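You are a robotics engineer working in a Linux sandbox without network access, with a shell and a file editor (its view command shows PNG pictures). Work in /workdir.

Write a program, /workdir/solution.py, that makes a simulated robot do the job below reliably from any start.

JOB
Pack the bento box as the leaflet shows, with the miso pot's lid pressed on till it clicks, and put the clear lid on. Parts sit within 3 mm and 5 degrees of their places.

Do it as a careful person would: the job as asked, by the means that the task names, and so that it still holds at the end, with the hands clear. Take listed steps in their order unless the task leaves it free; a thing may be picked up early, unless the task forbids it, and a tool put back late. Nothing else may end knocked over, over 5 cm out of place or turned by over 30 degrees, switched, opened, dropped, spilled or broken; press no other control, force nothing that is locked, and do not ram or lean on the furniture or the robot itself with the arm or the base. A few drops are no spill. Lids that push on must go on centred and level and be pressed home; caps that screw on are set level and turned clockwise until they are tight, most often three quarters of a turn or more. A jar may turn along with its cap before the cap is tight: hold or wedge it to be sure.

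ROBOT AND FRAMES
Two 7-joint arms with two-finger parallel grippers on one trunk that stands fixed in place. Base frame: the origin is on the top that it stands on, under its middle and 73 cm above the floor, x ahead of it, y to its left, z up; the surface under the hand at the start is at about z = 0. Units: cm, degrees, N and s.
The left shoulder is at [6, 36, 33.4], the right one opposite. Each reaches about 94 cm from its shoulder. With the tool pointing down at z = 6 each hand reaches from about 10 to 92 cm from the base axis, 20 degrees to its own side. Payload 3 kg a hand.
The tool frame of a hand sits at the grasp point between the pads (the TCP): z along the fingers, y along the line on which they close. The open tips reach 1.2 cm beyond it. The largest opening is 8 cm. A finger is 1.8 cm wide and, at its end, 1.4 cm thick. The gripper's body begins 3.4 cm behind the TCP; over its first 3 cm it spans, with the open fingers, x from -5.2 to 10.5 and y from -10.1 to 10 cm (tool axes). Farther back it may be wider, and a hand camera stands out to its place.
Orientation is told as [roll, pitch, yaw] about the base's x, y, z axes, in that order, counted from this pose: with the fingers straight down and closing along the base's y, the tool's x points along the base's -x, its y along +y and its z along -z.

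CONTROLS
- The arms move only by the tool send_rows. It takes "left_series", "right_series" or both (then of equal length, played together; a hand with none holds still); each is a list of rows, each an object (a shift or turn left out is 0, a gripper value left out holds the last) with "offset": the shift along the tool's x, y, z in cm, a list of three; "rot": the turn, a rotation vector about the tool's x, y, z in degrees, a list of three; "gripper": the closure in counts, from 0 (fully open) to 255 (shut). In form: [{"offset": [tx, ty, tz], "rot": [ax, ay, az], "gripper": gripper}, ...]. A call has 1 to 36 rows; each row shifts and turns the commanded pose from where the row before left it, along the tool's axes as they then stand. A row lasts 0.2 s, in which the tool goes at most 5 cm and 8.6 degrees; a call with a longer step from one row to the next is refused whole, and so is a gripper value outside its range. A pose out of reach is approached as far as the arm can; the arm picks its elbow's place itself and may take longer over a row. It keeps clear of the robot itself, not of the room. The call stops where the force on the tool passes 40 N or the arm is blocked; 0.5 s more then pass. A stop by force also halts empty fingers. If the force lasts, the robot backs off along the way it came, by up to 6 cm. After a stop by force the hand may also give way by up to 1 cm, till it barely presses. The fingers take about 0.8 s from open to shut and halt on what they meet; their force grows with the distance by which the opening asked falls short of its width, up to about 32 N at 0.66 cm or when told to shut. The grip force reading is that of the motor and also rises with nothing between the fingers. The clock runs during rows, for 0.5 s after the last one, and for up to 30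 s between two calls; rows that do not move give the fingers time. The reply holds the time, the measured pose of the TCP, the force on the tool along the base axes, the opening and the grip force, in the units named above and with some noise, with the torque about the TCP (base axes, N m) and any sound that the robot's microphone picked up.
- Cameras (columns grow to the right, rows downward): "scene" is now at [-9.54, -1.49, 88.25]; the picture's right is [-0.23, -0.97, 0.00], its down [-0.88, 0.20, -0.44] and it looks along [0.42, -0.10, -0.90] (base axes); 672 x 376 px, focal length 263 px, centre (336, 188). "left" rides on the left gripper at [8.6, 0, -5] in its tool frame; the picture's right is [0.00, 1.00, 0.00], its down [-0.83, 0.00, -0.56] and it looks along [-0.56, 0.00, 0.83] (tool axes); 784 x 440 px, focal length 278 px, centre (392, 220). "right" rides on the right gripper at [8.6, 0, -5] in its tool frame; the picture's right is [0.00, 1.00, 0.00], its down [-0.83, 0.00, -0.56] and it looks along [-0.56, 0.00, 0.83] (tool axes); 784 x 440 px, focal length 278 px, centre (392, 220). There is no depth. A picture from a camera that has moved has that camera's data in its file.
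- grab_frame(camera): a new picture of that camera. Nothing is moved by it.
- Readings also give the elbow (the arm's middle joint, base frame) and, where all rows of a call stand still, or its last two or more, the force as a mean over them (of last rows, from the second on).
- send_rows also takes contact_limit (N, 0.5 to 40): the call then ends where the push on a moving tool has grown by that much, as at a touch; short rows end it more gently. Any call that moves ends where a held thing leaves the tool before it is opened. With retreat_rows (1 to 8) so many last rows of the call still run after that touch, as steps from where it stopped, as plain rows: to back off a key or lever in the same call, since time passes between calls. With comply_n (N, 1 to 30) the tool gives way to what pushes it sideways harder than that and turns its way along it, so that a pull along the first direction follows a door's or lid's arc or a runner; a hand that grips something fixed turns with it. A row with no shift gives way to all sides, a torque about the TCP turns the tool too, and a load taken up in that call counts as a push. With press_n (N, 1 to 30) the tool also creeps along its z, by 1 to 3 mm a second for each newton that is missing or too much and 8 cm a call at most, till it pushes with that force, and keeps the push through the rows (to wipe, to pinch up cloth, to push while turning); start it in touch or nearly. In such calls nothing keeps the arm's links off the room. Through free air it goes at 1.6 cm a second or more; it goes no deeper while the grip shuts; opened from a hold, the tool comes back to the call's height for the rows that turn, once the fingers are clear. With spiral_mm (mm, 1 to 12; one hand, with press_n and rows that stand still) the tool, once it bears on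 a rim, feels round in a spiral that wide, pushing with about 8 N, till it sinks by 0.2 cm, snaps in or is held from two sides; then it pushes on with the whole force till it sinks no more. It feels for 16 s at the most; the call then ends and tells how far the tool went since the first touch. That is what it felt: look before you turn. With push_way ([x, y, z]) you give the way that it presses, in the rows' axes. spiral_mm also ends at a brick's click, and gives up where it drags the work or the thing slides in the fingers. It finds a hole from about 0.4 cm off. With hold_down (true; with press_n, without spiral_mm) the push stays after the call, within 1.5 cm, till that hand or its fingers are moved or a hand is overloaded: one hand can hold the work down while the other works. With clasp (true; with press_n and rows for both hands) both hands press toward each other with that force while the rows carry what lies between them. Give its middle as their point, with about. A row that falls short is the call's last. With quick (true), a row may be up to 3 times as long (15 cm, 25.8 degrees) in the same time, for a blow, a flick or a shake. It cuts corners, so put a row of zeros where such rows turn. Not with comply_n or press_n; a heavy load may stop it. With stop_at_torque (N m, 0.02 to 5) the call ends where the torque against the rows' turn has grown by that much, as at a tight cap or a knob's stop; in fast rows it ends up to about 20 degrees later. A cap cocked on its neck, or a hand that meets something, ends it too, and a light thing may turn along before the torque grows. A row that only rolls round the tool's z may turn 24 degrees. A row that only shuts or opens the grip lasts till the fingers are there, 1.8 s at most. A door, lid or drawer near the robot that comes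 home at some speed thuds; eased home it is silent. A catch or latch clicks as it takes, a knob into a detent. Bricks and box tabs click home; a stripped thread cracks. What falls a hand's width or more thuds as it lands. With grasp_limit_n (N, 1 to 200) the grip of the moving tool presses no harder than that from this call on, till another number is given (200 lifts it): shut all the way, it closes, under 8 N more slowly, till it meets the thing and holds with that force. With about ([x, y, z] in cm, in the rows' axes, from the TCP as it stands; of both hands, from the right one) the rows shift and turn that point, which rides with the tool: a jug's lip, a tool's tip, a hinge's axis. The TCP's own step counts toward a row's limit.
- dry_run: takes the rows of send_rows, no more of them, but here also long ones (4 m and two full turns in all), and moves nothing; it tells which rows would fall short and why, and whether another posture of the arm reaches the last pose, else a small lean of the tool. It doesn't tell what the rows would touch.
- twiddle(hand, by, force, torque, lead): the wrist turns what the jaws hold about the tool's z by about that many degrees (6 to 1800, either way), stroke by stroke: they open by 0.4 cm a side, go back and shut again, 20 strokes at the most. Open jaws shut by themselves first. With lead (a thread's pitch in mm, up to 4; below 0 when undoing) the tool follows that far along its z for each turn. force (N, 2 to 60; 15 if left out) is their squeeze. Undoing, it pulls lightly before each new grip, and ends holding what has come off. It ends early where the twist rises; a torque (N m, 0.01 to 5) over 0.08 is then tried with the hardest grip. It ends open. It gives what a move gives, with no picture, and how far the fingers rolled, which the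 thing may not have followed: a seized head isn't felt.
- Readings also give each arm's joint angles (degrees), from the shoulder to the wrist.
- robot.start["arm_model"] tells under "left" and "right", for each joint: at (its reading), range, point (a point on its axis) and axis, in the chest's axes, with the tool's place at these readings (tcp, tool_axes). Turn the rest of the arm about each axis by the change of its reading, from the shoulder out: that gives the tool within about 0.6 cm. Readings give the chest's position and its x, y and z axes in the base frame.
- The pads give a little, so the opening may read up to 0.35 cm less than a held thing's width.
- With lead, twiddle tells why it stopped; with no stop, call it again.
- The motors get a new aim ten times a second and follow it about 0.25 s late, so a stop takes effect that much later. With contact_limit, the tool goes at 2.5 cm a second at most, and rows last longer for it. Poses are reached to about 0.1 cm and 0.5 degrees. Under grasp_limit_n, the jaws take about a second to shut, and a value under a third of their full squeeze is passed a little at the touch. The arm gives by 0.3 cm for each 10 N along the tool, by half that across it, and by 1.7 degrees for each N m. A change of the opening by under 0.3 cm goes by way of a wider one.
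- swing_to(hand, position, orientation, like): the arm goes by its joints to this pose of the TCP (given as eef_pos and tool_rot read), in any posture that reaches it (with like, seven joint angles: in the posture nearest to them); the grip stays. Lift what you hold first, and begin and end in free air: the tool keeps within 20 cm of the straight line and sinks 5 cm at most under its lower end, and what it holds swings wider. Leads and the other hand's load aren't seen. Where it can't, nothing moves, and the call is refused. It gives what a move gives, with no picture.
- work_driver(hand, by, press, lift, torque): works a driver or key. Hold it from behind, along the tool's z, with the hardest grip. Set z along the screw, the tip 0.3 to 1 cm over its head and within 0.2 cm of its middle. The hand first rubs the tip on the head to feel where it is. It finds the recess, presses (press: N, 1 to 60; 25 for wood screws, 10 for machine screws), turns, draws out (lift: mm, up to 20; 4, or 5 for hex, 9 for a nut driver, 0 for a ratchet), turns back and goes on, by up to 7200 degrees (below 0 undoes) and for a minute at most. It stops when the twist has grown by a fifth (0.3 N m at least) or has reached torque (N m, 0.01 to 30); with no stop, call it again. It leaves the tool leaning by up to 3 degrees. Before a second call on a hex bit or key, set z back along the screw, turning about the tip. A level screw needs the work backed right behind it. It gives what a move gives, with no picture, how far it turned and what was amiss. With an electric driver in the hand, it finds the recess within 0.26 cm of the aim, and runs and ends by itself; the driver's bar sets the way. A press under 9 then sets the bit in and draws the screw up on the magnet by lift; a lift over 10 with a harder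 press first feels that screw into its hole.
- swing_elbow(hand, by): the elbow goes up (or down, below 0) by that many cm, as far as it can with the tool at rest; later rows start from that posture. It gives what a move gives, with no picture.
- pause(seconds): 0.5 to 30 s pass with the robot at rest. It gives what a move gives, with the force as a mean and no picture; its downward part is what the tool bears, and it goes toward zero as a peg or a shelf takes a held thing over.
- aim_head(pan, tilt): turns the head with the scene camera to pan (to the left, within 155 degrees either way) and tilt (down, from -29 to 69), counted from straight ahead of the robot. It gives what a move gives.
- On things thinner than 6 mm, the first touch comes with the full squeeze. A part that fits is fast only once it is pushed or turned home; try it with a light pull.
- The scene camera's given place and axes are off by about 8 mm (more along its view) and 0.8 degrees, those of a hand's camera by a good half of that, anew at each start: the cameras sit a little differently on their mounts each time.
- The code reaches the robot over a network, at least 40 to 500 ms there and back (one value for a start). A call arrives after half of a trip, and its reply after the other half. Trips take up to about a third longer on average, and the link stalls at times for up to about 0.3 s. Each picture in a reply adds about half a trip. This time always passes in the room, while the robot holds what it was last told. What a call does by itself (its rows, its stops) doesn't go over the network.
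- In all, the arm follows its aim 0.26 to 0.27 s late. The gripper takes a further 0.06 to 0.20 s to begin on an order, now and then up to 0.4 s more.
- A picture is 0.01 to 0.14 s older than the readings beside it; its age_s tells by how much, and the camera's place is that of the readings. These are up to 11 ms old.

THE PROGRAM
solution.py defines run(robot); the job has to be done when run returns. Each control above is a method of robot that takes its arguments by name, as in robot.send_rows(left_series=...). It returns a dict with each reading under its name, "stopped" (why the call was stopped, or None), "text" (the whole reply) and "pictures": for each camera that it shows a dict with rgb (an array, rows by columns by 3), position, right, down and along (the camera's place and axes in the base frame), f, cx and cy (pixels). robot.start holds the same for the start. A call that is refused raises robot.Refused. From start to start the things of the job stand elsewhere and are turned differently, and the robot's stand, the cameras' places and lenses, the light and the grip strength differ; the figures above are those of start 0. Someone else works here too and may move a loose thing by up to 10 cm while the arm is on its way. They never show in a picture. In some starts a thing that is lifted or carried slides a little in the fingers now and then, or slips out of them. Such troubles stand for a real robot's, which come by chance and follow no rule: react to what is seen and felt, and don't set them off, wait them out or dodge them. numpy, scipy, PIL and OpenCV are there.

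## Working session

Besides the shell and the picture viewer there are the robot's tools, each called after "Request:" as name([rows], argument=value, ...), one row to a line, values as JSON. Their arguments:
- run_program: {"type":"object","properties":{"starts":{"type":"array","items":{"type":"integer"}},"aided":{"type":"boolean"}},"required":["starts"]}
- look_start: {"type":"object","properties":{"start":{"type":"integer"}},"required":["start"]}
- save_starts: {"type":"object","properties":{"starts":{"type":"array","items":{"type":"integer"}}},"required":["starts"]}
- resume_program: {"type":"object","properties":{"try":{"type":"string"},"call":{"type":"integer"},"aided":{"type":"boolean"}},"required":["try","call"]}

Start 0 reads:
clock: 0.0
left_eef_pos: [55.32, 30.0, 34.84]
left_tool_rot: [0.0, 0.0, 0.0]
left_wrist_force: [0.1, 1.6, -0.3]
left_torque: [0.01, -0.01, -0.03]
left_opening: 8.0
left_gripper_force: 0.0
left_joint angles: [4.9, -9.3, 2.0, 126.8, 0.4, 62.5, 6.7]
left_elbow: [8.9, 35.6, 65.85]
right_eef_pos: [54.72, -21.99, 34.98]
right_tool_rot: [0.0, 0.0, 0.0]
right_wrist_force: [-0.5, -0.4, -0.4]
right_torque: [-0.01, 0.01, 0.01]
right_opening: 7.98
right_gripper_force: 0.1
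right_joint angles: [10.2, -7.8, 5.6, 124.8, 0.9, 62.9, 15.3]
right_elbow: [9.74, -34.71, 65.92]
chest position: [-0.0, -0.01, 33.39]
chest axes: [[1.0, 0.0004, 0.0], [-0.0004, 1.0, 0.0], [0.0, 0.0, 1.0]]
head pan, tilt: [-13.0, 64.1]
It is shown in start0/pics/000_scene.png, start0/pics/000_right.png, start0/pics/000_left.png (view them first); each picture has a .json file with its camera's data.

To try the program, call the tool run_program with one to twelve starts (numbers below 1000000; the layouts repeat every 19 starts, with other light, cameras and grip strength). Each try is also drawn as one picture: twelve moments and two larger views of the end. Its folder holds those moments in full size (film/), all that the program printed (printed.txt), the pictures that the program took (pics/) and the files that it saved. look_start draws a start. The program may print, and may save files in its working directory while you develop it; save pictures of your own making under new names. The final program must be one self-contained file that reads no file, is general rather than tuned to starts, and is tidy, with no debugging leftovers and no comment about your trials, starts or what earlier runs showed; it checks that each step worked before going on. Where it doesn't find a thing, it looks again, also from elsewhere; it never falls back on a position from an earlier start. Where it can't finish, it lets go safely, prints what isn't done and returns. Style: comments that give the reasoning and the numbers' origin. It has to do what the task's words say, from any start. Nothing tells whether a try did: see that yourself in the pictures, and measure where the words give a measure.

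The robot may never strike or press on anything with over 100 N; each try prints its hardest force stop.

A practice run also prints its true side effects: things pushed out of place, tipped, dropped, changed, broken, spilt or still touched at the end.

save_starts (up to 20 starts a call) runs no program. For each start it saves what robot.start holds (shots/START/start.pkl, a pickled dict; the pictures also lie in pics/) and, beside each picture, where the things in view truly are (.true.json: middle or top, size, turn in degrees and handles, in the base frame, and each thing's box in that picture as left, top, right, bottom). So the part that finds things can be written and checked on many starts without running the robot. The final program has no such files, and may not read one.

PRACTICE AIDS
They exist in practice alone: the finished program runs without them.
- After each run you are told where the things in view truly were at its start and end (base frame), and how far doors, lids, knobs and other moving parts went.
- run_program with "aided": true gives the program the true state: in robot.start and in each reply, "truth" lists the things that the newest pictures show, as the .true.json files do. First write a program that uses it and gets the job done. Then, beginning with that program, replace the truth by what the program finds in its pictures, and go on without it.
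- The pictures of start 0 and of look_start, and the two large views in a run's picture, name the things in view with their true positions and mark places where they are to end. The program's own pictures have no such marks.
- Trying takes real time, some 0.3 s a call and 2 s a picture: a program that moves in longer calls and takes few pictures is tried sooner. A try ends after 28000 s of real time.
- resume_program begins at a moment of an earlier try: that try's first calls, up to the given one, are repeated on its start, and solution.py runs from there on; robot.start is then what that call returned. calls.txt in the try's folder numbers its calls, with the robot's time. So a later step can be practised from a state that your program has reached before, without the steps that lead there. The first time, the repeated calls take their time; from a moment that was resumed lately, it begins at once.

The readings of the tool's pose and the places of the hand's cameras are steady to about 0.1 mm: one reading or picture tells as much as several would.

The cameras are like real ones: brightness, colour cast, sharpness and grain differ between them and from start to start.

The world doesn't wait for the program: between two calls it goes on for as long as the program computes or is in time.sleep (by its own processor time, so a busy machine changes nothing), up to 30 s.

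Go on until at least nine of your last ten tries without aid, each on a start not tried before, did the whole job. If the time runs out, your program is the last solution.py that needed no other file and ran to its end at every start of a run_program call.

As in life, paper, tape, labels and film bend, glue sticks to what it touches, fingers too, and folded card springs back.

```bash
cd /workdir; ls -laR . | head -50; for f in start0/pics/*.json; do echo $f; cat $f; echo; done; nproc; free -g; python3 -c "import cv2, scipy, numpy; print(cv2.__version__, scipy.__version__, numpy.__version__)"
```

```text
.:
total 16
drwxr-xr-x  4 agent agent 4096 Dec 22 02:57 .
drwxr-xr-x 22 root  root  4096 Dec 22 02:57 ..
drwxr-xr-x  2 agent agent 4096 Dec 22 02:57 pics
drwxr-xr-x  3 agent agent 4096 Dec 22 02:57 start0

./pics:
total 8
drwxr-xr-x 2 agent agent 4096 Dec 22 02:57 .
drwxr-xr-x 4 agent agent 4096 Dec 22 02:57 ..

./start0:
total 12
drwxr-xr-x 3 agent agent 4096 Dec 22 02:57 .
drwxr-xr-x 4 agent agent 4096 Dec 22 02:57 ..
drwxr-xr-x 2 agent agent 4096 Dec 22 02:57 pics

./start0/pics:
total 1096
drwxr-xr-x 2 agent agent   4096 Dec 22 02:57 .
drwxr-xr-x 3 agent agent   4096 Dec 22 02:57 ..
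-rw-r--r-- 1 agent agent    191 Jan  1  1970 000_left.json
-rw-r--r-- 1 agent agent 369521 Jan  1  1970 000_left.png
-rw-r--r-- 1 agent agent    190 Jan  1  1970 000_right.json
-rw-r--r-- 1 agent agent 401015 Jan  1  1970 000_right.png
-rw-r--r-- 1 agent agent    194 Jan  1  1970 000_scene.json
-rw-r--r-- 1 agent agent 327285 Jan  1  1970 000_scene.png
start0/pics/000_left.json
{"position": [46.83, 30.03, 39.84], "right": [-0.0009, 1.0, 0.0007], "down": [0.8273, 0.0003, 0.5618], "along": [0.5618, 0.0011, -0.8273], "f": 278.5, "cx": 392.0, "cy": 220.0, "age_s": 0.03}
start0/pics/000_right.json
{"position": [46.2, -22.07, 40.05], "right": [-0.0011, 1.0, 0.0009], "down": [0.8272, 0.0005, 0.562], "along": [0.562, 0.0014, -0.8272], "f": 278.5, "cx": 392.0, "cy": 220.0, "age_s": 0.035}
start0/pics/000_scene.json
{"position": [-9.54, -1.49, 88.25], "right": [-0.225, -0.9744, 0.0], "down": [-0.8768, 0.2025, -0.436], "along": [0.4249, -0.0981, -0.8999], "f": 262.9, "cx": 336.0, "cy": 188.0, "age_s": 0.018}
2
               total        used        free      shared  buff/cache   available
Mem:               3           0           3           0           0           3
Swap:              0           0           0
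4.12.0 1.16.1 2.3.5
```

View /workdir/start0/pics/000_scene.png

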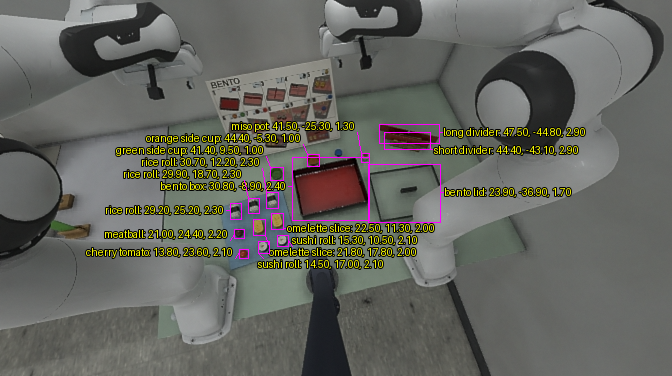

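View /workdir/start0/pics/000_right.png

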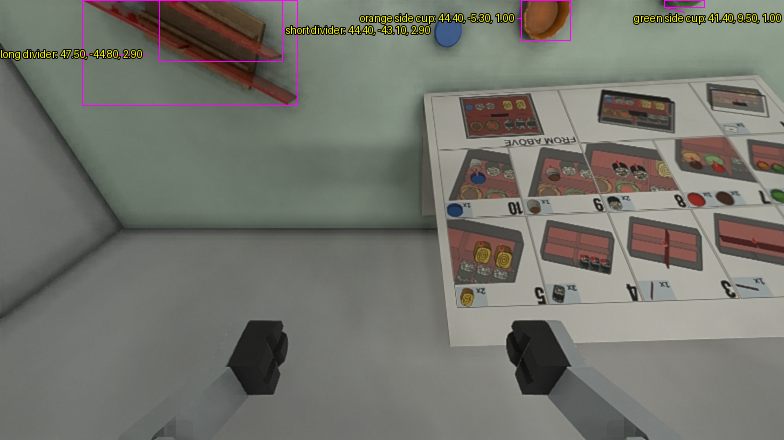

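View /workdir/start0/pics/000_left.png

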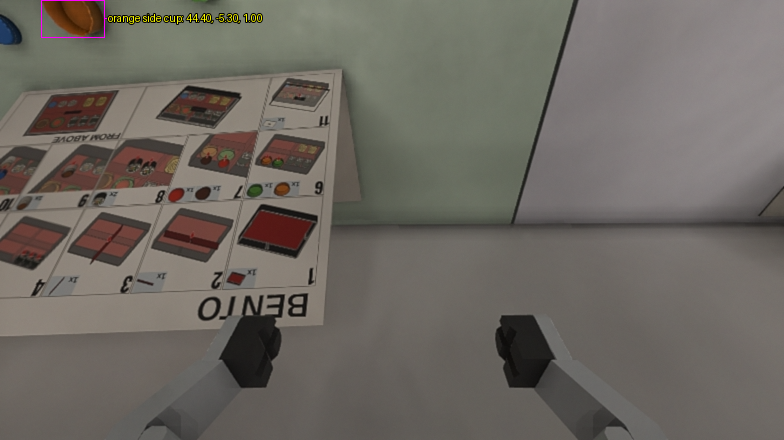

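Request:
save_starts(starts=[0,1,2,3,4,5,6,7,8,9,10,11,12,13,14,15,16,17,18])

```text
shots/0: start.pkl, pics/000_scene.true.json, pics/000_right.true.json, pics/000_left.true.json
shots/1: start.pkl, pics/000_scene.true.json, pics/000_right.true.json, pics/000_left.true.json
shots/2: start.pkl, pics/000_scene.true.json, pics/000_right.true.json, pics/000_left.true.json
shots/3: start.pkl, pics/000_scene.true.json, pics/000_right.true.json, pics/000_left.true.json
shots/4: start.pkl, pics/000_scene.true.json, pics/000_right.true.json, pics/000_left.true.json
shots/5: start.pkl, pics/000_scene.true.json, pics/000_right.true.json, pics/000_left.true.json
shots/6: start.pkl, pics/000_scene.true.json, pics/000_right.true.json, pics/000_left.true.json
shots/7: start.pkl, pics/000_scene.true.json, pics/000_right.true.json, pics/000_left.true.json
shots/8: start.pkl, pics/000_scene.true.json, pics/000_right.true.json, pics/000_left.true.json
shots/9: start.pkl, pics/000_scene.true.json, pics/000_right.true.json, pics/000_left.true.json
shots/10: start.pkl, pics/000_scene.true.json, pics/000_right.true.json, pics/000_left.true.json
shots/11: start.pkl, pics/000_scene.true.json, pics/000_right.true.json, pics/000_left.true.json
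shots/12: start.pkl, pics/000_scene.true.json, pics/000_right.true.json, pics/000_left.true.json
shots/13: start.pkl, pics/000_scene.true.json, pics/000_right.true.json, pics/000_left.true.json
shots/14: start.pkl, pics/000_scene.true.json, pics/000_right.true.json, pics/000_left.true.json
shots/15: start.pkl, pics/000_scene.true.json, pics/000_right.true.json, pics/000_left.true.json
shots/16: start.pkl, pics/000_scene.true.json, pics/000_right.true.json, pics/000_left.true.json
shots/17: start.pkl, pics/000_scene.true.json, pics/000_right.true.json, pics/000_left.true.json
shots/18: start.pkl, pics/000_scene.true.json, pics/000_right.true.json, pics/000_left.true.json
```

```bash
cd /workdir; ls -R shots/0; cat shots/0/pics/000_scene.true.json; echo; cat shots/0/pics/000_right.true.json; python3 -c "
import pickle
d=pickle.load(open('shots/0/start.pkl','rb'))
for k,v in d.items():
    if k=='pictures':
        for c,p in v.items(): print(c,{a:(b if a!='rgb' else b.shape) for a,b in p.items()})
    else: print(k,repr(v))
"
```

```text
shots/0:
pics
start.pkl

shots/0/pics:
000_left.json
000_left.png
000_left.true.json
000_right.json
000_right.png
000_right.true.json
000_scene.json
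000_scene.png
000_scene.true.json
{"time_s": 0.0, "things": [{"name": "bento box", "centre": [30.8, -8.9, 2.4], "size": [24.4, 18.4, 4.8], "yaw": -89.0, "tilt": 0, "foot_top_z": [0.0, 4.8], "box": [292, 157, 369, 220]}, {"name": "long divider", "centre": [47.5, -44.8, 2.9], "size": [23.4, 0.4, 3.8], "yaw": -118.0, "tilt": 0, "foot_top_z": [1.0, 4.8], "box": [379, 124, 439, 143]}, {"name": "short divider", "centre": [44.4, -43.1, 2.9], "size": [17.4, 0.4, 3.8], "yaw": -118.0, "tilt": 0, "foot_top_z": [1.0, 4.8], "box": [384, 132, 430, 149]}, {"name": "rice roll", "centre": [29.2, 25.2, 2.3], "size": [3.0, 5.0, 3.0], "yaw": -84.0, "tilt": 0, "foot_top_z": [0.8, 3.8], "box": [230, 203, 241, 219]}, {"name": "rice roll", "centre": [29.9, 18.7, 2.3], "size": [3.0, 5.0, 3.0], "yaw": -84.0, "tilt": 0, "foot_top_z": [0.8, 3.8], "box": [248, 198, 259, 213]}, {"name": "rice roll", "centre": [30.7, 12.2, 2.3], "size": [3.0, 5.0, 3.0], "yaw": -84.0, "tilt": 0, "foot_top_z": [0.8, 3.8], "box": [266, 192, 278, 208]}, {"name": "omelette slice", "centre": [21.8, 17.8, 2.0], "size": [3.2, 4.8, 2.4], "yaw": -84.0, "tilt": 0, "foot_top_z": [0.8, 3.2], "box": [253, 219, 265, 235]}, {"name": "omelette slice", "centre": [22.5, 11.3, 2.0], "size": [3.2, 4.8, 2.4], "yaw": -84.0, "tilt": 0, "foot_top_z": [0.8, 3.2], "box": [271, 213, 283, 229]}, {"name": "sushi roll", "centre": [14.5, 17.0, 2.1], "size": [3.1, 3.1, 2.6], "yaw": -84.0, "tilt": 0, "foot_top_z": [0.8, 3.4], "box": [258, 241, 269, 253]}, {"name": "sushi roll", "centre": [15.3, 10.5, 2.1], "size": [3.1, 3.1, 2.6], "yaw": -84.0, "tilt": 0, "foot_top_z": [0.8, 3.4], "box": [277, 235, 288, 246]}, {"name": "cherry tomato", "centre": [13.8, 23.6, 2.1], "size": [2.9, 2.9, 2.6], "yaw": -84.0, "tilt": 0, "foot_top_z": [0.8, 3.4], "box": [239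, 249, 248, 258]}, {"name": "meatball", "centre": [21.0, 24.4, 2.2], "size": [3.1, 3.1, 2.8], "yaw": -84.0, "tilt": 0, "foot_top_z": [0.8, 3.6], "box": [234, 229, 244, 238]}, {"name": "green side cup", "centre": [41.4, 9.5, 1.0], "size": [4.8, 4.7, 2.1], "yaw": -74.0, "tilt": 0, "foot_top_z": [0.0, 2.1], "box": [270, 167, 283, 180]}, {"name": "orange side cup", "centre": [44.4, -5.3, 1.0], "size": [4.8, 4.7, 2.1], "yaw": -86.0, "tilt": 0, "foot_top_z": [0.0, 2.1], "box": [307, 154, 319, 166]}, {"name": "miso pot", "centre": [41.5, -25.3, 1.3], "size": [2.8, 2.8, 2.6], "yaw": -78.0, "tilt": 0, "foot_top_z": [0.0, 2.6], "box": [361, 153, 369, 162]}, {"name": "bento lid", "centre": [23.9, -36.9, 1.7], "size": [25.4, 19.4, 3.3], "yaw": -93.0, "tilt": 0, "foot_top_z": [0.0, 3.3], "box": [368, 164, 440, 222]}]}
{"time_s": 0.0, "things": [{"name": "bento box", "centre": [30.8, -8.9, 2.4], "size": [24.4, 18.4, 4.8], "yaw": -89.0, "tilt": 0, "foot_top_z": [0.0, 4.8]}, {"name": "long divider", "centre": [47.5, -44.8, 2.9], "size": [23.4, 0.4, 3.8], "yaw": -118.0, "tilt": 0, "foot_top_z": [1.0, 4.8], "box": [82, 0, 297, 105]}, {"name": "short divider", "centre": [44.4, -43.1, 2.9], "size": [17.4, 0.4, 3.8], "yaw": -118.0, "tilt": 0, "foot_top_z": [1.0, 4.8], "box": [159, 0, 282, 61]}, {"name": "rice roll", "centre": [29.2, 25.2, 2.3], "size": [3.0, 5.0, 3.0], "yaw": -84.0, "tilt": 0, "foot_top_z": [0.8, 3.8]}, {"name": "rice roll", "centre": [29.9, 18.7, 2.3], "size": [3.0, 5.0, 3.0], "yaw": -84.0, "tilt": 0, "foot_top_z": [0.8, 3.8]}, {"name": "rice roll", "centre": [30.7, 12.2, 2.3], "size": [3.0, 5.0, 3.0], "yaw": -84.0, "tilt": 0, "foot_top_z": [0.8, 3.8]}, {"name": "omelette slice", "centre": [21.8, 17.8, 2.0], "size": [3.2, 4.8, 2.4], "yaw": -84.0, "tilt": 0, "foot_top_z": [0.8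, 3.2]}, {"name": "omelette slice", "centre": [22.5, 11.3, 2.0], "size": [3.2, 4.8, 2.4], "yaw": -84.0, "tilt": 0, "foot_top_z": [0.8, 3.2]}, {"name": "sushi roll", "centre": [14.5, 17.0, 2.1], "size": [3.1, 3.1, 2.6], "yaw": -84.0, "tilt": 0, "foot_top_z": [0.8, 3.4]}, {"name": "sushi roll", "centre": [15.3, 10.5, 2.1], "size": [3.1, 3.1, 2.6], "yaw": -84.0, "tilt": 0, "foot_top_z": [0.8, 3.4]}, {"name": "cherry tomato", "centre": [13.8, 23.6, 2.1], "size": [2.9, 2.9, 2.6], "yaw": -84.0, "tilt": 0, "foot_top_z": [0.8, 3.4]}, {"name": "meatball", "centre": [21.0, 24.4, 2.2], "size": [3.1, 3.1, 2.8], "yaw": -84.0, "tilt": 0, "foot_top_z": [0.8, 3.6]}, {"name": "green side cup", "centre": [41.4, 9.5, 1.0], "size": [4.8, 4.7, 2.1], "yaw": -74.0, "tilt": 0, "foot_top_z": [0.0, 2.1], "box": [664, 0, 704, 7]}, {"name": "orange side cup", "centre": [44.4, -5.3, 1.0], "size": [4.8, 4.7, 2.1], "yaw": -86.0, "tilt": 0, "foot_top_z": [0.0, 2.1], "box": [521, 0, 570, 40]}, {"name": "miso pot", "centre": [41.5, -25.3, 1.3], "size": [2.8, 2.8, 2.6], "yaw": -78.0, "tilt": 0, "foot_top_z": [0.0, 2.6]}, {"name": "bento lid", "centre": [23.9, -36.9, 1.7], "size": [25.4, 19.4, 3.3], "yaw": -93.0, "tilt": 0, "foot_top_z": [0.0, 3.3]}]}stopped None
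text 'clock: 0.0\nleft_eef_pos: [55.32, 30.0, 34.84]\nleft_tool_rot: [0.0, 0.0, 0.0]\nleft_wrist_force: [0.1, 1.6, -0.3]\nleft_torque: [0.01, -0.01, -0.03]\nleft_opening: 8.0\nleft_gripper_force: 0.0\nleft_joint angles: [4.9, -9.3, 2.0, 126.8, 0.4, 62.5, 6.7]\nleft_elbow: [8.9, 35.6, 65.85]\nright_eef_pos: [54.72, -21.99, 34.98]\nright_tool_rot: [0.0, 0.0, 0.0]\nright_wrist_force: [-0.5, -0.4, -0.4]\nright_torque: [-0.01, 0.01, 0.01]\nright_opening: 7.98\nright_gripper_force: 0.1\nright_joint angles: [10.2, -7.8, 5.6, 124.8, 0.9, 62.9, 15.3]\nright_elbow: [9.74, -34.71, 65.92]\nchest position: [-0.0, -0.01, 33.39]\nchest axes: [[1.0, 0.0004, 0.0], [-0.0004, 1.0, 0.0], [0.0, 0.0, 1.0]]\nhead pan, tilt: [-13.0, 64.1]'
clock 0.0
left_eef_pos [55.32, 30.0, 34.84]
left_tool_rot [0.0, 0.0, 0.0]
left_wrist_force [0.1, 1.6, -0.3]
left_torque [0.01, -0.01, -0.03]
left_opening 8.0
left_gripper_force 0.0
left_joint angles [4.9, -9.3, 2.0, 126.8, 0.4, 62.5, 6.7]
left_elbow [8.9, 35.6, 65.85]
right_eef_pos [54.72, -21.99, 34.98]
right_tool_rot [0.0, 0.0, 0.0]
right_wrist_force [-0.5, -0.4, -0.4]
right_torque [-0.01, 0.01, 0.01]
right_opening 7.98
right_gripper_force 0.1
right_joint angles [10.2, -7.8, 5.6, 124.8, 0.9, 62.9, 15.3]
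right_elbow [9.74, -34.71, 65.92]
chest position [-0.0, -0.01, 33.39]
chest axes [[1.0, 0.0004, 0.0], [-0.0004, 1.0, 0.0], [0.0, 0.0, 1.0]]
head pan, tilt [-13.0, 64.1]
scene {'position': array([-9.54, -1.49, 88.25]), 'right': array([-0.225 , -0.9744,  0.    ]), 'down': array([-0.8768,  0.2025, -0.436 ]), 'along': array([ 0.4249, -0.0981, -0.8999]), 'f': 262.9, 'cx': 336.0, 'cy': 188.0, 'age_s': 0.018, 'rgb': (376, 672, 3)}
right {'position': array([ 46.2 , -22.07,  40.05]), 'right': array([-1.1e-03,  1.0e+00,  9.0e-04]), 'down': array([8.272e-01, 5.000e-04, 5.620e-01]), 'along': array([ 0.562 ,  0.0014, -0.8272]), 'f': 278.5, 'cx': 392.0, 'cy': 220.0, 'age_s': 0.035, 'rgb': (440, 784, 3)}
left {'position': array([46.83, 30.03, 39.84]), 'right': array([-9.e-04,  1.e+00,  7.e-04]), 'down': array([8.273e-01, 3.000e-04, 5.618e-01]), 'along': array([ 0.5618,  0.0011, -0.8273]), 'f': 278.5, 'cx': 392.0, 'cy': 220.0, 'age_s': 0.03, 'rgb': (440, 784, 3)}
arm_model {'left': {'at': [4.93, -9.33, 1.95, 126.79, 0.35, 62.53, 6.71], 'range': [[-164.0, 164.0], [-99.0, 99.0], [-164.0, 164.0], [6.0, 174.0], [-164.0, 164.0], [-33.0, 179.0], [-209.0, 119.0]], 'point': [[6.0, 36.0, 0.0], [6.0, 36.0, 0.0], [0.9, 36.44, 31.19], [8.98, 35.46, 32.52], [46.59, 31.0, 22.13], [46.59, 31.0, 22.13], [55.33, 29.97, 11.43]], 'axis': [[0.0, 0.0, -1.0], [0.0859, 0.9963, 0.0], [0.1614, -0.0139, -0.9868], [0.1193, 0.9928, 0.0055], [-0.8812, 0.1034, 0.4613], [0.1165, 0.9932, 0.0], [0.0, 0.0, 1.0]], 'slides': [False, False, False, False, False, False, False], 'tcp': [55.33, 29.97, 1.43], 'tool_axes': [[-1.0, -0.0003, 0.0], [-0.0003, 1.0, 0.0], [0.0, 0.0, -1.0]]}, 'right': {'at': [10.16, -7.77, 5.65, 124.79, 0.86, 62.94, 15.35], 'range': [[-164.0, 164.0], [-99.0, 99.0], [-164.0, 164.0], [6.0, 174.0], [-164.0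, 164.0], [-33.0, 179.0], [-209.0, 119.0]], 'point': [[6.0, -36.0, 0.0], [6.0, -36.0, 0.0], [1.8, -36.75, 31.31], [9.66, -34.52, 32.42], [46.22, -24.34, 22.3], [46.22, -24.34, 22.3], [54.7, -22.01, 11.6]], 'axis': [[0.0, 0.0, 1.0], [-0.1764, 0.9843, 0.0], [-0.1331, -0.0239, 0.9908], [-0.2716, 0.9623, -0.0133], [0.8587, 0.236, -0.4549], [-0.265, 0.9642, 0.0001], [0.0, 0.0001, -1.0]], 'slides': [False, False, False, False, False, False, False], 'tcp': [54.7, -22.01, 1.6], 'tool_axes': [[-1.0, -0.0003, 0.0], [-0.0003, 1.0, 0.0001], [0.0, 0.0001, -1.0]]}}
```

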